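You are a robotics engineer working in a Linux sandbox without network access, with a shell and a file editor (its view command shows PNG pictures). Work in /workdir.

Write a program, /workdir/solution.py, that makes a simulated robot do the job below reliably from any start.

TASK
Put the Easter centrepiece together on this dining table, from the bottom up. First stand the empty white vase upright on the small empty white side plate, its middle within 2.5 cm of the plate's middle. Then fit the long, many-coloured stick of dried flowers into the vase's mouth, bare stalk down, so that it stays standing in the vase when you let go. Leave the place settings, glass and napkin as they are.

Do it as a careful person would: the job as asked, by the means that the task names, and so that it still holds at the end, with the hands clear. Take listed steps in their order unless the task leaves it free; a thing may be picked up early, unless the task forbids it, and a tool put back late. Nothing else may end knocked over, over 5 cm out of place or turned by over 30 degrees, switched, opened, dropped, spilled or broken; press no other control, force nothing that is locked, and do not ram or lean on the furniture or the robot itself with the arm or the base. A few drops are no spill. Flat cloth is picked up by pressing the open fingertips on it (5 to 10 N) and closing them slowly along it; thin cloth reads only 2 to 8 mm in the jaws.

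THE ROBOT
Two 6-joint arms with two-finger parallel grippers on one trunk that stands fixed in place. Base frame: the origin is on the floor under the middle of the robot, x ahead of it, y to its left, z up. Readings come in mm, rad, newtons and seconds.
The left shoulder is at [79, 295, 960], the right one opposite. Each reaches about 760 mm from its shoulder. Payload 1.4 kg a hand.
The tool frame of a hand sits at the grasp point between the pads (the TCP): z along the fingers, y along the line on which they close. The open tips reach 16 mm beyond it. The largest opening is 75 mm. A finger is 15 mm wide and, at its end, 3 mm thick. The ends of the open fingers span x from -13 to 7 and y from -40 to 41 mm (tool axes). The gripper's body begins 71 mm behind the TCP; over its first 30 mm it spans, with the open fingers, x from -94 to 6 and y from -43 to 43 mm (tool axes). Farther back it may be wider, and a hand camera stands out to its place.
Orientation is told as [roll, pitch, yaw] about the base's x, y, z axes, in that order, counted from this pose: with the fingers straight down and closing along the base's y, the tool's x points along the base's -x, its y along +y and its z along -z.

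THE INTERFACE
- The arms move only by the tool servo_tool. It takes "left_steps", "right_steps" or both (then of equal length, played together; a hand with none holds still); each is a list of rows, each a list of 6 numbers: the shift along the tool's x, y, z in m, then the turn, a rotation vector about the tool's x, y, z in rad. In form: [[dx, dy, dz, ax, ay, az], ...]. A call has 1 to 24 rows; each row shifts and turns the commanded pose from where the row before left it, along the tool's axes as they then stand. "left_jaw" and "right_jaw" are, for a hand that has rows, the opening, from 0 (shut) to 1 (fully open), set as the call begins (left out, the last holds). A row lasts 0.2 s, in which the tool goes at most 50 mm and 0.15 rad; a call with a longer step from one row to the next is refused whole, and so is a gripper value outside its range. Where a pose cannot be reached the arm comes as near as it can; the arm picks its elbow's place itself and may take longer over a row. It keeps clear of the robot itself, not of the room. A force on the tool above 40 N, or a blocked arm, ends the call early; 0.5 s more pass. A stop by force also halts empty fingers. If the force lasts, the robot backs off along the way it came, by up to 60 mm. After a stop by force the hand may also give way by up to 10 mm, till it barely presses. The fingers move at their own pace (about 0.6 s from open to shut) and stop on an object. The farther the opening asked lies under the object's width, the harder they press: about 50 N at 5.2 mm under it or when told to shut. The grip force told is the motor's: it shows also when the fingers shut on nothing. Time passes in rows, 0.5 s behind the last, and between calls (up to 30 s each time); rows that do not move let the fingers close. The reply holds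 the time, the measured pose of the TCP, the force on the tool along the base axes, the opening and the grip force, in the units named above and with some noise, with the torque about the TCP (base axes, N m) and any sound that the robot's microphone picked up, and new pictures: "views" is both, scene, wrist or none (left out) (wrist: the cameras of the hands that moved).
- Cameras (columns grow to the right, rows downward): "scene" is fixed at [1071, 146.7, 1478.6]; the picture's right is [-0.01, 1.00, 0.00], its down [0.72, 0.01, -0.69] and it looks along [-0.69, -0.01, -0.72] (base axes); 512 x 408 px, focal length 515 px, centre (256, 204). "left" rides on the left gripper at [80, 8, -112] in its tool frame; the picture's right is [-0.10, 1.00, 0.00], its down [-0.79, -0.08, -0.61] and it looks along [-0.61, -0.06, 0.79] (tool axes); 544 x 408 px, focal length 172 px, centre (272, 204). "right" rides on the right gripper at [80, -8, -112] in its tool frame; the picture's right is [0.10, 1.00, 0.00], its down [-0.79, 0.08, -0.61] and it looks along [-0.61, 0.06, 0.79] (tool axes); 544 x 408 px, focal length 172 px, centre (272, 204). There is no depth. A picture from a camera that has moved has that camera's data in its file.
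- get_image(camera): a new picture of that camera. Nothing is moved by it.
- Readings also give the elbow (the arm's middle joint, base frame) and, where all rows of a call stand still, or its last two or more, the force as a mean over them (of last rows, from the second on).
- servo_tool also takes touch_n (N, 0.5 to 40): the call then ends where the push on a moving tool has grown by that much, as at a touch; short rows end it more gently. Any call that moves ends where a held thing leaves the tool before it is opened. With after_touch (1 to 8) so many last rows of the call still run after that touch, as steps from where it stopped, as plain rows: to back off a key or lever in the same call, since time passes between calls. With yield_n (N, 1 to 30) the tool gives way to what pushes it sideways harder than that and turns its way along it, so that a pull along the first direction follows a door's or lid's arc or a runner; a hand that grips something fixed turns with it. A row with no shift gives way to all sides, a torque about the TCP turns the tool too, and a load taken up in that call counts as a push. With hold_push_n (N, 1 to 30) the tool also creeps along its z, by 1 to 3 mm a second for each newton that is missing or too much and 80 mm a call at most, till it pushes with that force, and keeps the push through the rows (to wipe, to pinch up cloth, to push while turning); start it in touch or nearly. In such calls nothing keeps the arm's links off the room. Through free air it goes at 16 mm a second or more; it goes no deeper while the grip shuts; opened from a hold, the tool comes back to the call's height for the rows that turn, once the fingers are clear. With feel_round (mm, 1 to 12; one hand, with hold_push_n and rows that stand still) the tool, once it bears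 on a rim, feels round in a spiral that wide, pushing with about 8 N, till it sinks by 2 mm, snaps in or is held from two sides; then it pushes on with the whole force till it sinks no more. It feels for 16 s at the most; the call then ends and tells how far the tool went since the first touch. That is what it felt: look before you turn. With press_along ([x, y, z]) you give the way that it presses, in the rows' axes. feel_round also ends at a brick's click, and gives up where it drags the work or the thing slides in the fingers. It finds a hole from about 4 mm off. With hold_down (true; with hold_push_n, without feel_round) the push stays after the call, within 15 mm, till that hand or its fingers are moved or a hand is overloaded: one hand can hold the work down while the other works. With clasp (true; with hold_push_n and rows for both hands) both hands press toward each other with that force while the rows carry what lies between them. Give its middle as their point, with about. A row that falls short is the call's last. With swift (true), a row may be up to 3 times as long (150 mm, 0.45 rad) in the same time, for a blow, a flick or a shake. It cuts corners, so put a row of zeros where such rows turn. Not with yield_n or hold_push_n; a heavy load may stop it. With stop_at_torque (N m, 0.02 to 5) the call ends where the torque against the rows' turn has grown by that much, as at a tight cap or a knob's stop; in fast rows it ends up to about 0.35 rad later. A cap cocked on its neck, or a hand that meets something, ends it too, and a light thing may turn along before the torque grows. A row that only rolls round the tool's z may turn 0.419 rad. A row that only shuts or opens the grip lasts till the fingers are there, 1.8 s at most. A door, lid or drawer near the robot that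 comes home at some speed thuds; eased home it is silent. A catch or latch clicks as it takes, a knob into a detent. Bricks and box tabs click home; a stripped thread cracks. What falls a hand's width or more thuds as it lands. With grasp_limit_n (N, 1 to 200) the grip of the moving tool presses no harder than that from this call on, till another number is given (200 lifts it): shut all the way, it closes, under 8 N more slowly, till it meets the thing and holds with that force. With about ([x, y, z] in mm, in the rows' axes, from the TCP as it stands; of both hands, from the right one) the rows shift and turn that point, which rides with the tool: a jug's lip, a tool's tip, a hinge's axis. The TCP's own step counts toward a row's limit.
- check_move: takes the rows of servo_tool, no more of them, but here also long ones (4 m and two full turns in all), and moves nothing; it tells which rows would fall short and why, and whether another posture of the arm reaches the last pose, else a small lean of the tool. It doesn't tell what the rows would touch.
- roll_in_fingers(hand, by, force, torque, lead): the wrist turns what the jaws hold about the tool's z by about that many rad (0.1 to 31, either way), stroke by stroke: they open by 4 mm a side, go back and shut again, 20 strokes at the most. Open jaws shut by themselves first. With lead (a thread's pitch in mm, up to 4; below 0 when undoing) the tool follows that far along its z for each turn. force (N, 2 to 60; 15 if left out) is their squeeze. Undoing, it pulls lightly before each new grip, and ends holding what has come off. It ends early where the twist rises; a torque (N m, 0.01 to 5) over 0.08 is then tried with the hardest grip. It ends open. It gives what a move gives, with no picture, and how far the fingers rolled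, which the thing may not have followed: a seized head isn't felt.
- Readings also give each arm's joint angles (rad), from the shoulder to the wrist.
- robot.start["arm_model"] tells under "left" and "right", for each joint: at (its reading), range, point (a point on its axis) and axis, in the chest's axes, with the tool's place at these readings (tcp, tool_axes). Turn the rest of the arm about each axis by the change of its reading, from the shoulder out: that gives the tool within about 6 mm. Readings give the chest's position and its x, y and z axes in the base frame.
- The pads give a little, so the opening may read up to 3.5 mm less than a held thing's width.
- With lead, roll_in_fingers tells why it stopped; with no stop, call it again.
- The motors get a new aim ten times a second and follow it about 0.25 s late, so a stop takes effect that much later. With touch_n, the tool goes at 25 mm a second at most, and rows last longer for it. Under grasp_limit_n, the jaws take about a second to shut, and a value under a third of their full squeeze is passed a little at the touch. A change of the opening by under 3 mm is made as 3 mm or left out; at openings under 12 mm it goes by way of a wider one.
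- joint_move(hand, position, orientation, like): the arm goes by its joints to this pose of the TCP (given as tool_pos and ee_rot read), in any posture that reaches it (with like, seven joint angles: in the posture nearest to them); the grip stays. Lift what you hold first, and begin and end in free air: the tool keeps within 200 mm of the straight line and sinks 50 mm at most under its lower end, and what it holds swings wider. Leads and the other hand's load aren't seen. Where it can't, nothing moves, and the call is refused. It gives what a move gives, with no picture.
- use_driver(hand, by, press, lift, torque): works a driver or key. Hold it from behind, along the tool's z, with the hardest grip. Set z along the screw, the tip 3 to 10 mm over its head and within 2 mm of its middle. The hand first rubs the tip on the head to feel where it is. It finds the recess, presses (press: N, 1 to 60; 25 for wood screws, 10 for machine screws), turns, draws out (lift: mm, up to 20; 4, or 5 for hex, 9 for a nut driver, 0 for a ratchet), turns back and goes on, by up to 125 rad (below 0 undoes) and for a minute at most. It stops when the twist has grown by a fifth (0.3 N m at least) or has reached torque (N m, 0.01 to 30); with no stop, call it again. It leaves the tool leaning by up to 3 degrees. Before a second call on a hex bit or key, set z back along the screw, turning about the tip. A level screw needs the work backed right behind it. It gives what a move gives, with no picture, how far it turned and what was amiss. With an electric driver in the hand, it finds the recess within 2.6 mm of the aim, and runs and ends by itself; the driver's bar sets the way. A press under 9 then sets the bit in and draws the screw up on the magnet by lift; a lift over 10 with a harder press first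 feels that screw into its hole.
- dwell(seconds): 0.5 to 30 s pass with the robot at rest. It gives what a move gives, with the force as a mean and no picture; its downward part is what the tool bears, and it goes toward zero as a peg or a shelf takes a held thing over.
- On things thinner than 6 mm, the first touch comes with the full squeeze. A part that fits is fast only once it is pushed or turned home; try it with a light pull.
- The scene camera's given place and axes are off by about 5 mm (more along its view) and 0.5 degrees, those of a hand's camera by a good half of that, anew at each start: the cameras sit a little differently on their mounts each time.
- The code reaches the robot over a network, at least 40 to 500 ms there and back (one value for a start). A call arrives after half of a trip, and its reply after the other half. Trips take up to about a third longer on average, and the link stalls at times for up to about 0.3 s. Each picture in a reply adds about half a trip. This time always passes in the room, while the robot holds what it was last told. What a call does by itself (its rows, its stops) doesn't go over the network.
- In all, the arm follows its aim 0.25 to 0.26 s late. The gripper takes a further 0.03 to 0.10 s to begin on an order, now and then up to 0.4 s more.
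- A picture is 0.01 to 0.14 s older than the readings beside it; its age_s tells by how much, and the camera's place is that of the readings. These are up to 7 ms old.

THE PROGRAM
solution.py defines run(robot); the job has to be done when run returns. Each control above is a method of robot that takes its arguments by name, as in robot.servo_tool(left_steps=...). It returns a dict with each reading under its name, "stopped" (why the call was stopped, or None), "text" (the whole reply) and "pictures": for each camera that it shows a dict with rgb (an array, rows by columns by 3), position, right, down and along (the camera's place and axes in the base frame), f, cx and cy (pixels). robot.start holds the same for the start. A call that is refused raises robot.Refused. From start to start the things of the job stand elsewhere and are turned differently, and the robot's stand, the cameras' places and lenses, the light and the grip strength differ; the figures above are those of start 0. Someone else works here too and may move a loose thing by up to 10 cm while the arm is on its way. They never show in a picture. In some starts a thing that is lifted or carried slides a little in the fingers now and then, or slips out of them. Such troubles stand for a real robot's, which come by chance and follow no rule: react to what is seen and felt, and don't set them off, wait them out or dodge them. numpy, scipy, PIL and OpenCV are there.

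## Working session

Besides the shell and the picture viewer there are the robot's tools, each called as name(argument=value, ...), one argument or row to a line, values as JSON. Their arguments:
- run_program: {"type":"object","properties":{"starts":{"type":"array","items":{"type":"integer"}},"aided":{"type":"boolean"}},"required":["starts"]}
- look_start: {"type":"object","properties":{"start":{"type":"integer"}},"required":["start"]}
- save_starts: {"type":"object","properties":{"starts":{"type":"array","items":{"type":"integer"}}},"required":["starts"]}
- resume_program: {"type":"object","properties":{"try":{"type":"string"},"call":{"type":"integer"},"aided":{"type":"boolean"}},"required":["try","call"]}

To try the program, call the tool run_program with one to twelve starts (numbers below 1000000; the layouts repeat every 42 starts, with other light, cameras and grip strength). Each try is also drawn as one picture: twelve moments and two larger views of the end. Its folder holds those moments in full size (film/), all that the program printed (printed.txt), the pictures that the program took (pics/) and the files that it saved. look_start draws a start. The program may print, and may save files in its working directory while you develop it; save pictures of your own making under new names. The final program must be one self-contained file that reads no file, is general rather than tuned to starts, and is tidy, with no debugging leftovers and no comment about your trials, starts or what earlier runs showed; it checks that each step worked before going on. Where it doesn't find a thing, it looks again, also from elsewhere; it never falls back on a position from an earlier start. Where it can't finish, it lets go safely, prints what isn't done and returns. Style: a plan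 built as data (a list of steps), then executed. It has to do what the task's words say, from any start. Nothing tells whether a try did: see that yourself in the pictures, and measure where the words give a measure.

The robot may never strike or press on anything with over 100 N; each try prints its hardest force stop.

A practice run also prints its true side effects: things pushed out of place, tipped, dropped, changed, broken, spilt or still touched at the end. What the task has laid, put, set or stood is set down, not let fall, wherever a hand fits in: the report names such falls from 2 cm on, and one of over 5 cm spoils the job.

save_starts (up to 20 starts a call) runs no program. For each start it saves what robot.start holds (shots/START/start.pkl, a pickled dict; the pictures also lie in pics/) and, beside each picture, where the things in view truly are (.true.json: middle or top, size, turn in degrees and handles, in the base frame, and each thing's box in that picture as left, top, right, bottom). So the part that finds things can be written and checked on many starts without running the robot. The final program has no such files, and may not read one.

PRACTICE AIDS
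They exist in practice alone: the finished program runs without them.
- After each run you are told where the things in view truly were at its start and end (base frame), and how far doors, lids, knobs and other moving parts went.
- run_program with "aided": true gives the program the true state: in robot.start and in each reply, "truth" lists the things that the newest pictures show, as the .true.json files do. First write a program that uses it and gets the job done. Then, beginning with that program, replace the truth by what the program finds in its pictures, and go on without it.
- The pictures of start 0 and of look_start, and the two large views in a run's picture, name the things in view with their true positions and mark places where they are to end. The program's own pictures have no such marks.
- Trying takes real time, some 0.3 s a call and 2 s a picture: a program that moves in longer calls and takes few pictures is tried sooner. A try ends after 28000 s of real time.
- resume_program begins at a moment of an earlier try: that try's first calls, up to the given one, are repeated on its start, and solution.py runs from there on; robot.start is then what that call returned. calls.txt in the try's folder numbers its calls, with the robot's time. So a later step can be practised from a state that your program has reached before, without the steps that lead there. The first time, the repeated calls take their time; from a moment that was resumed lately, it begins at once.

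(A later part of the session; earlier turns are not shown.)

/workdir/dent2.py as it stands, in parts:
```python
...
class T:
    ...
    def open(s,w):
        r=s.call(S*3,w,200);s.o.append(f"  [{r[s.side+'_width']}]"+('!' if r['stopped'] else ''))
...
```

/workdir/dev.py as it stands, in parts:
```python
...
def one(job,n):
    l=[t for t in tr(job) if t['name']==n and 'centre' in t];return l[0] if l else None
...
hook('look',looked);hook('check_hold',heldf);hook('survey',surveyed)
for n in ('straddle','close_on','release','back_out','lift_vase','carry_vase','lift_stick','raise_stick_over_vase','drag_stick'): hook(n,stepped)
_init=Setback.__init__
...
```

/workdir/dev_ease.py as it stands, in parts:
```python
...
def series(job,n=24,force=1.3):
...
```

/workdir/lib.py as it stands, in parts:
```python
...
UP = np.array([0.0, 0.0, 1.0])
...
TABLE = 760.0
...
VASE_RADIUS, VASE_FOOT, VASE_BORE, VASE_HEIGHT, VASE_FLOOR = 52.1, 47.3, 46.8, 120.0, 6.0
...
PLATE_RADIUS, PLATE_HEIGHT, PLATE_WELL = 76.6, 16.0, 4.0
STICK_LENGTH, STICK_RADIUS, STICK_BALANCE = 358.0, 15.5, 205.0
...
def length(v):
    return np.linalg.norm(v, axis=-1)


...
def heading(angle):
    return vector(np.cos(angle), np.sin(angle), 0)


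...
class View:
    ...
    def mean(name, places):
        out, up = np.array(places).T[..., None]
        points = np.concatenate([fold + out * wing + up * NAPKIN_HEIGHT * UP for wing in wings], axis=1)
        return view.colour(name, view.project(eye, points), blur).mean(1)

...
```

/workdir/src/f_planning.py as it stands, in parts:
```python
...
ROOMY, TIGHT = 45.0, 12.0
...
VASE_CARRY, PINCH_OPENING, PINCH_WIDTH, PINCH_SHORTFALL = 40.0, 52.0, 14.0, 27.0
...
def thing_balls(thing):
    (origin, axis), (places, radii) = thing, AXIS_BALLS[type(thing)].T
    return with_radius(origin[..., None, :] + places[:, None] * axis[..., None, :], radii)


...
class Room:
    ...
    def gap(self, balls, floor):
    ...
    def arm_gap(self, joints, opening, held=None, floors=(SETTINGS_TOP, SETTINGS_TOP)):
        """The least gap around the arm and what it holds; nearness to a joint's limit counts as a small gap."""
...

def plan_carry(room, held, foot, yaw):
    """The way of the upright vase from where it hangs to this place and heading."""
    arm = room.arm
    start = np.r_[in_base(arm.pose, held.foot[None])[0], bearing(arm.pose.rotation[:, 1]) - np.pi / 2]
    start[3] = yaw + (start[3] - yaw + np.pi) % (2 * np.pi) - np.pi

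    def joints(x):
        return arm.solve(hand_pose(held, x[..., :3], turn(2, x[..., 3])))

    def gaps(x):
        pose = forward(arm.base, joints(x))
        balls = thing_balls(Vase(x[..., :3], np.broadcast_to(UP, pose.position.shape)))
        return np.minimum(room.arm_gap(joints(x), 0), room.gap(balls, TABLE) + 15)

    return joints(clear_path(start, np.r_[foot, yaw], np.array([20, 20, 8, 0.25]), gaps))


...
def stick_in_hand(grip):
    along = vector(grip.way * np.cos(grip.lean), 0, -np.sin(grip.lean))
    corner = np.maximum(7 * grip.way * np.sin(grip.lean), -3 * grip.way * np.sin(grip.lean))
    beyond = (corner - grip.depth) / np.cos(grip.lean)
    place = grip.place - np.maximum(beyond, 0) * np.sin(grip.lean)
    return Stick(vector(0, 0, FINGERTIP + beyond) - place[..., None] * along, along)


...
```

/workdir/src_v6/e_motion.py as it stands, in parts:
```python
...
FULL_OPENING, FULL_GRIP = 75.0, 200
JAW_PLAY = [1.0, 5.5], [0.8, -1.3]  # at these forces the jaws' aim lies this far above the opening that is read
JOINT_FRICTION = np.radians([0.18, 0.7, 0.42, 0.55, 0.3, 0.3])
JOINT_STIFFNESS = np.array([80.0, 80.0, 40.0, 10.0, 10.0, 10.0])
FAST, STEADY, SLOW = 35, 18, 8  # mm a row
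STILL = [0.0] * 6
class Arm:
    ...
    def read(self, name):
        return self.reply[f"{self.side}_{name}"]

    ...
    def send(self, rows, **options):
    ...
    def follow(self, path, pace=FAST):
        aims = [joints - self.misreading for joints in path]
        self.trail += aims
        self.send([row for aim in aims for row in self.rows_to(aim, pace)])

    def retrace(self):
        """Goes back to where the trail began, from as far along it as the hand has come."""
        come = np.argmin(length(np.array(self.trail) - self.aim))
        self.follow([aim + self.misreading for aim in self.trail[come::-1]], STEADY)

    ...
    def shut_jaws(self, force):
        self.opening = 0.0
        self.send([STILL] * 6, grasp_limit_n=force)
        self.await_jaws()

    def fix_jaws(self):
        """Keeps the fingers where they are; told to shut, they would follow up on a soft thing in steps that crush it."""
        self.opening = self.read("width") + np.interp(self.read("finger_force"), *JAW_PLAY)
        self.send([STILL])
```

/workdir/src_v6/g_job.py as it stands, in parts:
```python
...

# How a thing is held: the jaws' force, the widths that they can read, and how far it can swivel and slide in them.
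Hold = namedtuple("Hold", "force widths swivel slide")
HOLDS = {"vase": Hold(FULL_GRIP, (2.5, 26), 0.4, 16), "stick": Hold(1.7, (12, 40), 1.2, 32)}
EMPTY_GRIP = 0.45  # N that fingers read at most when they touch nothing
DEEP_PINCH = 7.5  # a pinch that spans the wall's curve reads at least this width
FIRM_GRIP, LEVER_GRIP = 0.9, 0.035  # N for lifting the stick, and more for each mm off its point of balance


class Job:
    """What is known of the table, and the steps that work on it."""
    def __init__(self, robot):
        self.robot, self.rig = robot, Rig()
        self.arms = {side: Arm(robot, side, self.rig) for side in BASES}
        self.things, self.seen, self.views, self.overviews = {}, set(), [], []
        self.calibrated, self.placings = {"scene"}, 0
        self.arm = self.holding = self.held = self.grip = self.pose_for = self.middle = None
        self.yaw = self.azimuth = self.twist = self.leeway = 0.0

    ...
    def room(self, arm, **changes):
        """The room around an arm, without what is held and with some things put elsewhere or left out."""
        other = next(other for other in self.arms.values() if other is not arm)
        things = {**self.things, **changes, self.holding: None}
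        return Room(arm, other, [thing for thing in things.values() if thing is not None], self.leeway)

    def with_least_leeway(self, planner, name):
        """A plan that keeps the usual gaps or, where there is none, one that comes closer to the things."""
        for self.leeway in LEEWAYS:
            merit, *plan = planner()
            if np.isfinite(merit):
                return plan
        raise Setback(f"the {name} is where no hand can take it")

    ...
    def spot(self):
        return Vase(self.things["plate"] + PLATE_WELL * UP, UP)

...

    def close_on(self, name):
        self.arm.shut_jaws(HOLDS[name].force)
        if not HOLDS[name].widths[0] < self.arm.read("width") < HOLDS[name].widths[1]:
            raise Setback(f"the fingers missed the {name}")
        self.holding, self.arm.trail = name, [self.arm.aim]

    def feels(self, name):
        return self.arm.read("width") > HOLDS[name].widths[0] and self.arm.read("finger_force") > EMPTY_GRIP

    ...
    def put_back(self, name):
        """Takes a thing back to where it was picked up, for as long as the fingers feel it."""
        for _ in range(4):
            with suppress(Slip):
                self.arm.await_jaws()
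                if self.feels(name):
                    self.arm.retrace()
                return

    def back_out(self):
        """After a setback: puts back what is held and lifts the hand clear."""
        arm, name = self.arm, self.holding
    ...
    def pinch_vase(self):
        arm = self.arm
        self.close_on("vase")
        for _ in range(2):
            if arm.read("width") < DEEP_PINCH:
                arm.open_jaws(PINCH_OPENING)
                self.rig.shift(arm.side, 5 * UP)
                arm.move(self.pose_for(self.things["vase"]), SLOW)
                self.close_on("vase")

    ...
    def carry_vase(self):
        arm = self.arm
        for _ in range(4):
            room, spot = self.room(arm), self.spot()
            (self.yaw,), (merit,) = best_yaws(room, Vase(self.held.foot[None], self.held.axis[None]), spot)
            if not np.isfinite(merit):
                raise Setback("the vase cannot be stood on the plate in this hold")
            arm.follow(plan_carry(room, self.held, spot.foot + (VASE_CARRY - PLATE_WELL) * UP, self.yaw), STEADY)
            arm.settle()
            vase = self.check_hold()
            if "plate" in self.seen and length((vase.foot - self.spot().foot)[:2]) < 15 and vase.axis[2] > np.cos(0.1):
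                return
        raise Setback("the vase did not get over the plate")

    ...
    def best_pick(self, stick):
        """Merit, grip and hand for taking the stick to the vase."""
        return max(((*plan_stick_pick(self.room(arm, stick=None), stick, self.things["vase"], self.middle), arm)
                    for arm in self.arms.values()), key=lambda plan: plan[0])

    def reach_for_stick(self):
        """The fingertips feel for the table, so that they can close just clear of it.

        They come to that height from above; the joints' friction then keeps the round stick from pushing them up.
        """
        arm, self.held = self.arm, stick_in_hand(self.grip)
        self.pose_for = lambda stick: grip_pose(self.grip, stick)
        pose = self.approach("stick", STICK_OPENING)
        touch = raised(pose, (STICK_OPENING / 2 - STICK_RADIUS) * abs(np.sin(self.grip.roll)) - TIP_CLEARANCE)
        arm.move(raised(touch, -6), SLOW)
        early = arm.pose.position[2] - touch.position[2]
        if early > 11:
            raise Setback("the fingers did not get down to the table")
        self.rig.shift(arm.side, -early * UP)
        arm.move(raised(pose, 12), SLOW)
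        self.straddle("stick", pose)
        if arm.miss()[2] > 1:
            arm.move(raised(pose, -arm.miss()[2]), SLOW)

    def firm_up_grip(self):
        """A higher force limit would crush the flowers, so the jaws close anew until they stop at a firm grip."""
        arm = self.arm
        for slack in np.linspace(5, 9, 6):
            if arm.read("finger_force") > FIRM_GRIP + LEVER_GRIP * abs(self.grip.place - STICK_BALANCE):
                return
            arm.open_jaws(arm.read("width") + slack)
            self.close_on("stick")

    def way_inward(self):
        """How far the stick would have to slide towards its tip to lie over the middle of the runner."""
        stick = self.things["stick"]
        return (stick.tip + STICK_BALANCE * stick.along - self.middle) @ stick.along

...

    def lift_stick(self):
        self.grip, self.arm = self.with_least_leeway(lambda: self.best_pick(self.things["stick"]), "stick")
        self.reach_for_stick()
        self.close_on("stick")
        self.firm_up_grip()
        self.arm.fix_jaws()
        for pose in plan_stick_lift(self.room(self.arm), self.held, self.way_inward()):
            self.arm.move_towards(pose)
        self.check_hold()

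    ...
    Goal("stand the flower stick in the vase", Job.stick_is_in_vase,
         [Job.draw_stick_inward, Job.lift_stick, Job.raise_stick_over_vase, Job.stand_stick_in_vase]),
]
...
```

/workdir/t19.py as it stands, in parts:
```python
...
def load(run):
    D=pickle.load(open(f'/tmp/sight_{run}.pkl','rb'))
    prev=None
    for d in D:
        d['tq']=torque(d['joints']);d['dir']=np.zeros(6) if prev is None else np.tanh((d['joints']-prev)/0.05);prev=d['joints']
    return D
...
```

```bash
cd /workdir && cat > t59.py <<'E'
import pickle,glob,numpy as np
rows=[]
for p in sorted(glob.glob('runs/103*/series.pkl')):
    log=pickle.load(open(p,'rb'));zs=[]
    for k,(f,tr) in enumerate(log):
        prev=np.nan
        for i in range(1,len(tr)):
            d=tr[i][0]
            if d is not None and -2.7<d<0 and tr[i][1]<tr[i-1][1]-1:
                j=i+1
                while j<len(tr) and tr[j][0] is None: j+=1
                F=np.mean([t[2] for t in tr[i:j]])
                rows.append((int(p[14:17]),prev,tr[i-1][2],F,tr[i-1][1]-tr[i][1],d,tr[i][3]));prev=F
        zs.append(tr[-1][5])
    print(p[14:17],np.round(np.array(zs)-log[0][1][0][5],1)[:12],len(log[0][1]))
R=np.array(rows)
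print('anomalies');print(np.round(R[R[:,4]>3.6],2))
for lo,hi in((0,.25),(.25,.5),(.5,.8),(.8,1),(1,1.1),(1.1,1.2),(1.2,1.31)):
    m=(R[:,1]>=lo)&(R[:,1]<hi);print(lo,hi,m.sum(),'start>0.3: %.2f'%(R[m,2]>0.3).mean(),'F %.2f +- %.2f max %.1f'%(R[m,3].mean(),R[m,3].std(),R[m,3].max()),'anom',(R[m,4]>3.6).sum())
print('start>0.3',(R[:,2]>0.3).sum(),np.unique(R[R[:,2]>0.3,0],return_counts=True))
E
python3 t59.py
```

```text
121 [0.1 0.1 0.2 0.2 0.2 0.1 2.3 2.3 2.4 2.4 2.2 2.2] 22
123 [-0.6 -0.5 -0.6 -0.4 -0.4 -0.3 -2.  -1.9 -1.8 -1.8 -1.7 -1.7] 21
124 [-0.5 -0.9 -1.2 -1.4 -1.6 -1.5  0.6  0.7 -0.7 -0.7 -0.6 -0.5] 20
126 [-1.9 -1.5 -1.3 -1.3 -1.3 -1.3 -2.1 -2.1 -2.2 -2.2 -2.3 -2.3] 12
127 [-1.6 -1.8 -1.5 -1.7 -1.7 -1.7 -1.5 -1.9 -1.9 -1.7 -1.7 -1.8] 22
128 [-0.8 -1.  -1.4 -1.7 -1.7 -1.7 -1.7 -2.1 -2.3 -2.3 -2.2 -2.3] 22
208 [ 0.2  0.   0.  -0.1  0.  -0.2  1.9  1.6  1.7  1.7  1.7  1.4] 20
209 [-1.6 -1.5 -1.2 -1.2 -1.1 -1.  -1.3 -1.4 -1.3 -1.3 -1.1 -1.1] 13
211 [-0.7 -0.7 -0.6 -0.4 -1.4 -1.2 -1.7 -1.7 -1.6 -1.4 -1.6 -1.6] 10
216 [-0.7 -0.9 -1.1 -0.9 -0.9 -1.  -0.3 -0.3 -0.2 -0.2 -0.2 -0.2] 17
anomalies
[[121.     0.97   0.     1.4    4.6   -1.95   0.  ]
 [211.     1.13   0.9    1.67   4.2   -1.95   0.  ]
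 [211.     1.2    1.     1.2    4.3   -1.95   0.  ]
 [216.     1.07   0.4    1.63   4.3   -1.95   0.  ]
 [216.     1.     0.     1.73   4.6   -1.95   0.  ]]
0 0.25 113 start>0.3: 0.04 F 0.90 +- 0.53 max 1.9 anom 0
0.25 0.5 53 start>0.3: 0.04 F 0.96 +- 0.28 max 1.6 anom 0
0.5 0.8 145 start>0.3: 0.01 F 1.01 +- 0.41 max 2.1 anom 0
0.8 1 87 start>0.3: 0.18 F 1.28 +- 0.29 max 1.8 anom 1
1 1.1 55 start>0.3: 0.27 F 1.48 +- 0.33 max 2.0 anom 2
1.1 1.2 42 start>0.3: 0.43 F 1.52 +- 0.30 max 2.1 anom 1
1.2 1.31 70 start>0.3: 0.47 F 1.60 +- 0.35 max 2.1 anom 1
start>0.3 92 (array([121., 123., 124., 126., 127., 128., 208., 209., 211., 216.]), array([23, 15,  5,  2, 11,  6,  4, 11, 11,  4]))
```

```bash
cd /workdir && grep -h "hold \[-" runs/09[58]_*/dev.txt runs/103_*/dev.txt | sort | uniq -c; python3 - <<'E'
import pickle,numpy as np
for n,k,r in pickle.load(open('/workdir/runs/103_start123/log.pkl','rb')):
    if 43<=n<=50 or ('left_jaw' in k and k['left_jaw']==0):
        print(n,len(k['left_steps']),k.get('left_jaw'),r['clock'],np.round(r['left_tool_pos']),r['left_width'],r['left_finger_force'],r['left_contact_force'],(r['stopped'] or '')[:50])
E
cat t36.py | head -60; cat t54.py
```

```text
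      4        hold [-193, 0, 80] [0.94, 0.0, -0.34] tilt 22
      1        hold [-193, 0, 80] [0.94, 0.0, -0.34] tilt 23
      2        hold [-193, 0, 82] [0.94, 0.0, -0.34] tilt 28
      1        hold [-202, 0, 41] [0.98, 0.0, -0.17] tilt 10
      1        hold [-214, 0, 87] [0.94, 0.0, -0.34] tilt 22
21 6 0.0 63.9 [705. 118. 866.] 9.1 58.8 [-1.1, 1.0, 2.8] 
43 1 None 108.7 [679.  99. 865.] 52.0 0.1 [0.2, -0.4, 1.2] 
44 1 None 109.6 [678.  99. 862.] 52.0 0.0 [-2.8, 1.3, 0.5] 
45 6 0.0 110.7 [678. 103. 865.] 10.0 58.7 [11.0, -4.4, 1.6] stopped in row 1 (left hand): the force on the too
46 1 None 111.6 [678. 104. 864.] 10.0 58.6 [-16.7, 5.1, 0.0] 
47 4 0.6933333333333334 113.8 [678. 103. 864.] 51.5 0.1 [0.2, -1.1, -1.0] 
48 1 None 114.7 [678. 103. 864.] 51.5 0.1 [0.6, 0.2, 0.8] 
49 1 None 115.6 [678. 103. 864.] 51.5 0.1 [-0.2, -0.6, 0.4] 
50 4 None 117.0 [665. 106. 898.] 51.5 0.0 [1.6, -0.9, -1.4] 
62 6 0.0 150.0 [684. 102. 866.] 10.3 59.3 [4.0, -0.7, 3.1] 
86 6 0.0 200.5 [649.  72. 858.] 11.2 58.5 [-0.6, -0.7, -0.3] 
from t29 import *
import lib
def gs(g): return f's{g.place} w{g.way} ln{np.degrees(g.lean):.0f} ro{np.degrees(g.roll):.0f}'
b0=lib.bare_runner
for n in map(int,sys.argv[1:]):
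    lib.bare_runner=b0
    job=mockjob(n);job.things['vase']=job.spot();job.middle=runner_middle([v for v in job.views if v.camera=='scene'][0],job.things['plate']);o=[]
    st=job.things['stick'];lib.bare_runner=lambda views,p:(p-st.tip)@st.along<280
    t0=time.time();m,dr=job.best_drags();o.append(f'{time.time()-t0:.1f}s')
    for (g,gl,D),a in dr:
        gaps=[int(job.room(a,stick=None).pose_gap(approach_poses(grip_pose(g._replace(lean=g.lean+t*(gl.lean-g.lean)),slid(job.things["stick"],t*D))),DRAG_OPENING)) for t in np.linspace(0,1,6)]
        o.append(f'| drag {D:.0f} {a.side[0]} gap {min(gaps)} {gs(g)}>{np.degrees(gl.lean):.0f}');job.things['stick']=slid(job.things['stick'],D)
    m,g,a=job.best_pick(job.things['stick'])
    if g:
        P=grip_pose(g,job.things['stick'])
        o.append(f'| pick {a.side[0]} {m:.0f} {gs(g)} gap {job.room(a,stick=None).pose_gap([*approach_poses(P),hovering(P,STICK_LIFT)],STICK_OPENING):.0f} in {job.way_inward():.0f}')
    print(n,*o,flush=True)
import sys,glob,pickle,time
import lib
from lib import *
def reply_of(L):
    r=dict(L['reply']);r['pictures']={c:{k:(cv2.imdecode(v,1) if k=='rgb' else v) for k,v in sh.items()} for c,sh in L['shots'].items()};return r
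class Frozen:
    Refused=KeyError
    def __init__(s,r): s.start=s.last=r
    def servo_tool(s,**k): return s.start
def job_at(run,n):
    LL=pickle.load(open(f'runs/{run}/looks.pkl','rb'))
    L=[l for l in LL if l['n']==n][0]
    job=Job(Frozen(reply_of(L)))
    job.rig.errors[:]=L['errors'];job.rig.covariance=L['cov'];job.things=dict(L['things']);job.seen=L['seen'];job.holding=L['holding'];job.held=L['held'];job.calibrated=L['calibrated']
    job.arm=job.arms.get(L['side'])
    for s,a in job.arms.items(): job.rig.postures[s]=a.read_joints()
    return job
if __name__=='__main__':
    job=job_at('096_start208',39);job.check_hold()
    arm=job.arm;room,spot=job.room(arm),job.spot()
    (yaw,),(merit,)=best_yaws(room, Vase(job.held.foot[None], job.held.axis[None]), spot);print(yaw,merit)
    cp=lib.clear_path
    def spy(start,goal,spread,gaps):
        print(start,goal);t=np.linspace(0,1,21)[:,None]
        print(np.round(gaps((start+t*(goal-start))[None])))
        def g2(p):
            g=gaps(p)
            if len(p)==1: print('final',np.round(g[0]),np.round(p[0,::4],2))
            return g
        return cp(start,goal,spread,g2)
    lib.clear_path=spy
    try: plan_carry(room,job.held,spot.foot+(VASE_CARRY-PLATE_WELL)*UP,yaw)
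    except Setback as e: print(e)
```

```bash
cd /workdir && python3 - <<'E'
import re
p='src/e_motion.py';s=open(p).read()
s=s.replace('''JAW_PLAY = [1.0, 5.5], [0.8, -1.3]  # at these forces the jaws' aim lies this far above the opening that is read
''','''JAW_STEP, STEP_ORDERS = 3, (1.95, 2.1, 2.3, 2.6)  # the jaws' least step, and the smallest orders that may bring it about
LIGHT_TOUCH, FULL_TOUCH = 0.25, 0.65  # N on the fingers
''')
a=s.index('    def fix_jaws')
s=s[:a]+'''    def squeeze(self):
        """The mean force on the fingers."""
        forces = [self.read("finger_force")]
        while len(forces) < (4 if max(forces) > LIGHT_TOUCH else 2):
            with suppress(Slip):
                self.send([STILL])
            forces.append(self.read("finger_force"))
        return np.mean(forces)

    def step_jaws(self, *changes):
        for change in changes:
            self.opening = self.read("width") + change
            with suppress(Slip):
                self.send([STILL])

    def ease_jaws_shut(self, force, narrowest, widest):
        """Closes on a brittle thing, which a step that begins in touch with it may crush.

        So the jaws make their least step from free air, each time from a little nearer, until they press enough.
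        """
        self.step_jaws(widest - self.read("width"))
        for _ in range(widest - narrowest):
            start = self.read("width")
            for order in STEP_ORDERS:
                if self.read("width") > start - 1:
                    self.step_jaws(-order)
            squeeze = self.squeeze()
            if squeeze > force or self.read("width") <= narrowest:
                return
            self.step_jaws(2 * JAW_STEP - (1 if squeeze > LIGHT_TOUCH else 2), -JAW_STEP)
            if self.read("finger_force") > FULL_TOUCH:
                self.step_jaws(JAW_STEP + 1, -JAW_STEP)
                force *= 0.85
'''
open(p,'w').write(s)

p='src/g_job.py';s=open(p).read()
s=s.replace('''# How a thing is held: the jaws' force, the widths that they can read, and how far it can swivel and slide in them.
Hold = namedtuple("Hold", "force widths swivel slide")
HOLDS = {"vase": Hold(FULL_GRIP, (2.5, 26), 0.4, 16), "stick": Hold(1.7, (12, 40), 1.2, 32)}
EMPTY_GRIP = 0.45  # N that fingers read at most when they touch nothing
DEEP_PINCH = 7.5  # a pinch that spans the wall's curve reads at least this width
FIRM_GRIP, LEVER_GRIP = 0.9, 0.035  # N for lifting the stick, and more for each mm off its point of balance
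''','''# How a thing is held: the widths that the jaws can read, and how far it can swivel and slide in them.
Hold = namedtuple("Hold", "widths swivel slide")
HOLDS = {"vase": Hold((2.5, 26), 0.4, 16), "stick": Hold((15, 37), 1.2, 32)}
EMPTY_GRIP = 0.35  # N that fingers read at most when they touch nothing
DEEP_PINCH = 7.5  # a pinch that spans the wall's curve reads at least this width
# N for the stick: at its point of balance, for each mm off that point, and once it has slipped.
GENTLE_GRIP, LEVER_GRIP, FIRM_GRIP = 1.3, 0.045, 2.1
LEAST_LIMIT = 1
''')
s=s.replace('''self.calibrated, self.placings = {"scene"}, 0''','''self.calibrated, self.slipped, self.placings = {"scene"}, set(), 0''')
s=s.replace('''    def close_on(self, name):
        self.arm.shut_jaws(HOLDS[name].force)
        if not''','''    def take_hold(self, name):
        if not''')
s=s.replace('''self.arm.read("finger_force") > EMPTY_GRIP''','''self.arm.squeeze() > EMPTY_GRIP''')
s=s.replace('''                if self.feels(name):
                    self.arm.retrace()
                return
''','''                if self.feels(name):
                    self.arm.retrace()
                else:
                    self.slipped.add(name)
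                return
''')
s=s.replace('''        self.close_on("vase")
        for _ in range(2):''','''        arm.shut_jaws(FULL_GRIP)
        self.take_hold("vase")
        for _ in range(2):''')
s=s.replace('''                self.close_on("vase")
''','''                arm.shut_jaws(FULL_GRIP)
                self.take_hold("vase")
''')
a=s.index('    def firm_up_grip');b=s.index('    def way_inward')
s=s[:a]+'''    def grip_stick(self):
        """Where a gentle grip will not do, the jaws shut anew until they overshoot to a firm one.

        A higher force limit would crush the flowers.
        """
        arm, lever = self.arm, abs(self.grip.place - STICK_BALANCE)
        need = FIRM_GRIP if "stick" in self.slipped else min(LEVER_GRIP * lever, FIRM_GRIP)
        arm.ease_jaws_shut(GENTLE_GRIP, *HOLDS["stick"].widths)
        self.take_hold("stick")
        for _ in range(8):
            if arm.squeeze() > need:
                return
            arm.step_jaws(2 * JAW_STEP - 1)
            arm.shut_jaws(LEAST_LIMIT)
            self.take_hold("stick")

'''+s[b:]
s=s.replace('''        self.grip, self.arm = self.with_least_leeway(lambda: self.best_pick(self.things["stick"]), "stick")
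        self.reach_for_stick()
        self.close_on("stick")
        self.firm_up_grip()
        self.arm.fix_jaws()
''','')
s=s.replace('''        arm, self.held = self.arm, stick_in_hand(self.grip)
''','''        self.grip, self.arm = self.with_least_leeway(lambda: self.best_pick(self.things["stick"]), "stick")
        arm, self.held = self.arm, stick_in_hand(self.grip)
''')
s=s.replace('''[Job.draw_stick_inward, Job.lift_stick, Job.raise_stick_over_vase, Job.stand_stick_in_vase]),''','''[Job.draw_stick_inward, Job.reach_for_stick, Job.grip_stick, Job.lift_stick, Job.raise_stick_over_vase,
          Job.stand_stick_in_vase]),''')
s=s.replace('''            arm.follow(plan_carry(room, self.held, spot.foot + (VASE_CARRY - PLATE_WELL) * UP, self.yaw), STEADY)
''','''            foot = spot.foot + (VASE_CARRY - PLATE_WELL) * UP
            arm.follow(plan_carry(room, self.held, foot, self.yaw, self.things["stick"]), STEADY)
''')
# order of the methods as in the plan
a=s.index('    def reach_for_stick');b=s.index('    def way_inward');c=s.index('    def lift_stick')
s=s[:a]+s[b:c]+s[a:b]+s[c:]
open(p,'w').write(s)

p='src/f_planning.py';s=open(p).read()
s=s.replace('''def plan_carry(room, held, foot, yaw):
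    """The way of the upright vase from where it hangs to this place and heading."""
    arm = room.arm
''','''def plan_carry(room, held, foot, yaw, stick):
    """The way of the upright vase from where it hangs to this place and heading, rather beside the stick than over it."""
    arm, flowers = room.arm, thing_balls(stick)
''')
s=s.replace('''        return np.minimum(room.arm_gap(joints(x), 0), room.gap(balls, TABLE) + 15)
''','''        beside = (length(x[..., None, :2] - flowers[:, :2]) - flowers[:, 3]).min(-1) - VASE_RADIUS
        return np.min([room.arm_gap(joints(x), 0), room.gap(balls, TABLE) + 15,
                       np.interp(beside, [-VASE_RADIUS, 0, 30], [2.1 * TIGHT, 2.5 * TIGHT, ROOMY])], axis=0)
''')
open(p,'w').write(s)
E
grep -n "close_on\|\.force\|fix_jaws" src/*.py; sed -i "s/'close_on'/'take_hold','grip_stick'/" dev.py; sh build.sh; timeout 500 python3 t36.py $(seq 0 2 41) > o3.txt 2>&1 & cd /workdir; timeout 500 python3 t36.py $(seq 1 2 41) > o4.txt 2>&1; wait; sort -n o3.txt o4.txt | cut -c1-200
```

```text
0 1.7s | drag 210 l gap 28 s130 w1 ln-20 ro0>22 | pick l 72 s205 w-1 ln10 ro0 gap 36 in -7
1 1.8s | drag 240 l gap 23 s130 w1 ln-20 ro10>28 | pick l 74 s205 w-1 ln10 ro0 gap 39 in -12
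2 1.7s | drag 210 l gap 23 s130 w1 ln-20 ro10>22 | pick l 55 s205 w1 ln20 ro0 gap 42 in -4
3 1.6s | drag 210 l gap 25 s130 w1 ln-20 ro20>22 | pick l 60 s205 w-1 ln10 ro0 gap 24 in 1
4 1.6s | drag 210 l gap 23 s130 w1 ln-20 ro10>22 | pick l 72 s205 w-1 ln10 ro0 gap 36 in -27
5 1.7s | drag 210 l gap 23 s130 w1 ln-20 ro10>22 | pick l 55 s205 w1 ln20 ro0 gap 42 in 5
6 1.5s | drag 240 l gap 13 s130 w1 ln-10 ro20>38 | pick l 79 s205 w1 ln30 ro0 gap 46 in 2
7 1.6s | drag 210 l gap 23 s130 w1 ln-20 ro10>22 | pick l 72 s205 w-1 ln10 ro0 gap 36 in -29
8 1.7s | drag 210 l gap 23 s130 w1 ln-20 ro10>22 | pick l 72 s205 w-1 ln10 ro0 gap 36 in 3
9 1.5s | drag 210 l gap 13 s145 w1 ln-20 ro20>22 | pick l 52 s205 w-1 ln10 ro10 gap 21 in 16
10 1.6s | drag 210 l gap 25 s130 w1 ln-20 ro20>22 | pick l 60 s205 w-1 ln10 ro0 gap 24 in -4
11 1.5s | drag 210 l gap 13 s145 w1 ln-20 ro20>22 | pick l 52 s205 w-1 ln10 ro10 gap 21 in -11
12 1.7s | drag 210 l gap 23 s130 w1 ln-20 ro10>22 | pick l 72 s205 w-1 ln10 ro0 gap 36 in 4
13 1.7s | drag 210 l gap 23 s130 w1 ln-20 ro10>22 | pick l 72 s205 w-1 ln10 ro0 gap 36 in -27
14 1.8s | drag 210 l gap 23 s130 w1 ln-20 ro10>22 | pick l 72 s205 w-1 ln10 ro0 gap 36 in -22
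15 1.9s | drag 240 l gap 23 s130 w1 ln-20 ro10>28 | pick l 74 s205 w-1 ln10 ro0 gap 39 in -21
16 1.8s | drag 210 l gap 23 s130 w1 ln-20 ro10>22 | pick l 72 s205 w-1 ln10 ro0 gap 36 in -6
17 2.0s | drag 240 l gap 23 s130 w1 ln-20 ro10>28 | pick l 74 s205 w-1 ln10 ro0 gap 39 in -10
18 1.8s | drag 210 l gap 28 s130 w1 ln-20 ro0>22 | pick l 72 s205 w-1 ln10 ro0 gap 36 in -8
19 1.8s | drag 210 l gap 23 s130 w1 ln-20 ro10>22 | pick l 55 s205 w1 ln20 ro0 gap 42 in -25
20 1.8s | drag 210 l gap 23 s130 w1 ln-20 ro10>22 | pick l 72 s205 w-1 ln10 ro0 gap 36 in 6
21 1.8s | drag 210 l gap 23 s130 w1 ln-20 ro10>22 | pick l 72 s205 w-1 ln10 ro0 gap 36 in 1
22 1.8s | drag 210 l gap 28 s130 w1 ln-20 ro0>22 | pick l 73 s205 w-1 ln10 ro0 gap 36 in -21
23 1.8s | drag 210 l gap 28 s130 w1 ln-20 ro0>22 | pick l 72 s205 w-1 ln10 ro0 gap 36 in 4
24 1.8s | drag 210 l gap 28 s130 w1 ln-20 ro0>22 | pick l 73 s205 w-1 ln10 ro0 gap 36 in -4
25 1.7s | drag 210 l gap 23 s130 w1 ln-20 ro10>22 | pick l 72 s205 w-1 ln10 ro0 gap 36 in -9
26 1.8s | drag 210 l gap 23 s130 w1 ln-20 ro10>22 | pick l 55 s205 w1 ln20 ro0 gap 42 in -28
27 1.8s | drag 210 l gap 23 s130 w1 ln-20 ro10>22 | pick l 72 s205 w-1 ln10 ro0 gap 36 in 2
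28 1.9s | drag 210 l gap 28 s130 w1 ln-20 ro0>22 | pick l 72 s205 w-1 ln10 ro0 gap 36 in -10
29 1.9s | drag 210 l gap 28 s130 w1 ln-20 ro0>22 | pick l 73 s205 w-1 ln10 ro0 gap 36 in 16
30 1.6s | drag 210 l gap 13 s145 w1 ln-20 ro20>22 | pick l 52 s205 w-1 ln10 ro10 gap 21 in -9
31 1.8s | drag 210 l gap 23 s130 w1 ln-20 ro10>22 | pick l 72 s205 w-1 ln10 ro0 gap 36 in 8
32 2.0s | drag 240 l gap 23 s130 w1 ln-20 ro10>28 | pick l 58 s205 w1 ln20 ro0 gap 46 in -11
33 1.9s | drag 240 l gap 23 s130 w1 ln-20 ro10>28 | pick l 74 s205 w-1 ln10 ro0 gap 39 in -13
34 1.8s | drag 210 l gap 28 s130 w1 ln-20 ro0>22 | pick l 72 s205 w-1 ln10 ro0 gap 36 in 2
35 1.9s | drag 210 l gap 28 s130 w1 ln-20 ro0>22 | pick l 72 s205 w-1 ln10 ro0 gap 36 in 2
36 1.6s | drag 210 l gap 13 s145 w1 ln-20 ro20>22 | pick l 52 s205 w-1 ln10 ro10 gap 21 in 6
37 1.8s | drag 210 l gap 28 s130 w1 ln-20 ro0>22 | pick l 72 s205 w-1 ln10 ro0 gap 36 in -16
38 1.9s | drag 240 l gap 23 s130 w1 ln-20 ro10>28 | pick l 74 s205 w-1 ln10 ro0 gap 39 in -18
39 1.7s | drag 210 l gap 25 s130 w1 ln-20 ro20>22 | pick l 60 s205 w-1 ln10 ro0 gap 24 in -47
40 1.6s | drag 210 l gap 13 s145 w1 ln-20 ro20>22 | pick l 52 s205 w-1 ln10 ro10 gap 21 in -11
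41 1.6s | drag 210 l gap 13 s145 w1 ln-20 ro20>22 | pick l 52 s205 w-1 ln10 ro10 gap 21 in -19
```

```bash
cd /workdir && cp dev.py solution.py; cat > gl.py <<'E'
import pickle,sys,glob,re
for run in [d for a in sys.argv[1:] for d in sorted(glob.glob(f'runs/{a}*'))]:
    L=pickle.load(open(f'{run}/log.pkl','rb'))
    for m in re.finditer(r'#(\d+) t=\d+ grip_stick \S+ (\w+)',open(f'{run}/dev.txt').read()):
        n0,s=int(m[1]),m[2];o=[]
        for n,k,r in L[n0-2:]:
            if n>n0 and s+'_jaw' in k: break
            w=r[s+'_width'];o.append((f"{w}/" if not o or w!=w0 else '')+f"{r[s+'_finger_force']}"+('!' if r['stopped'] else '')+('L' if 'views' in k else ''));w0=w
        print(run[5:],n0,*o)
E
```

```text
(no output)
```

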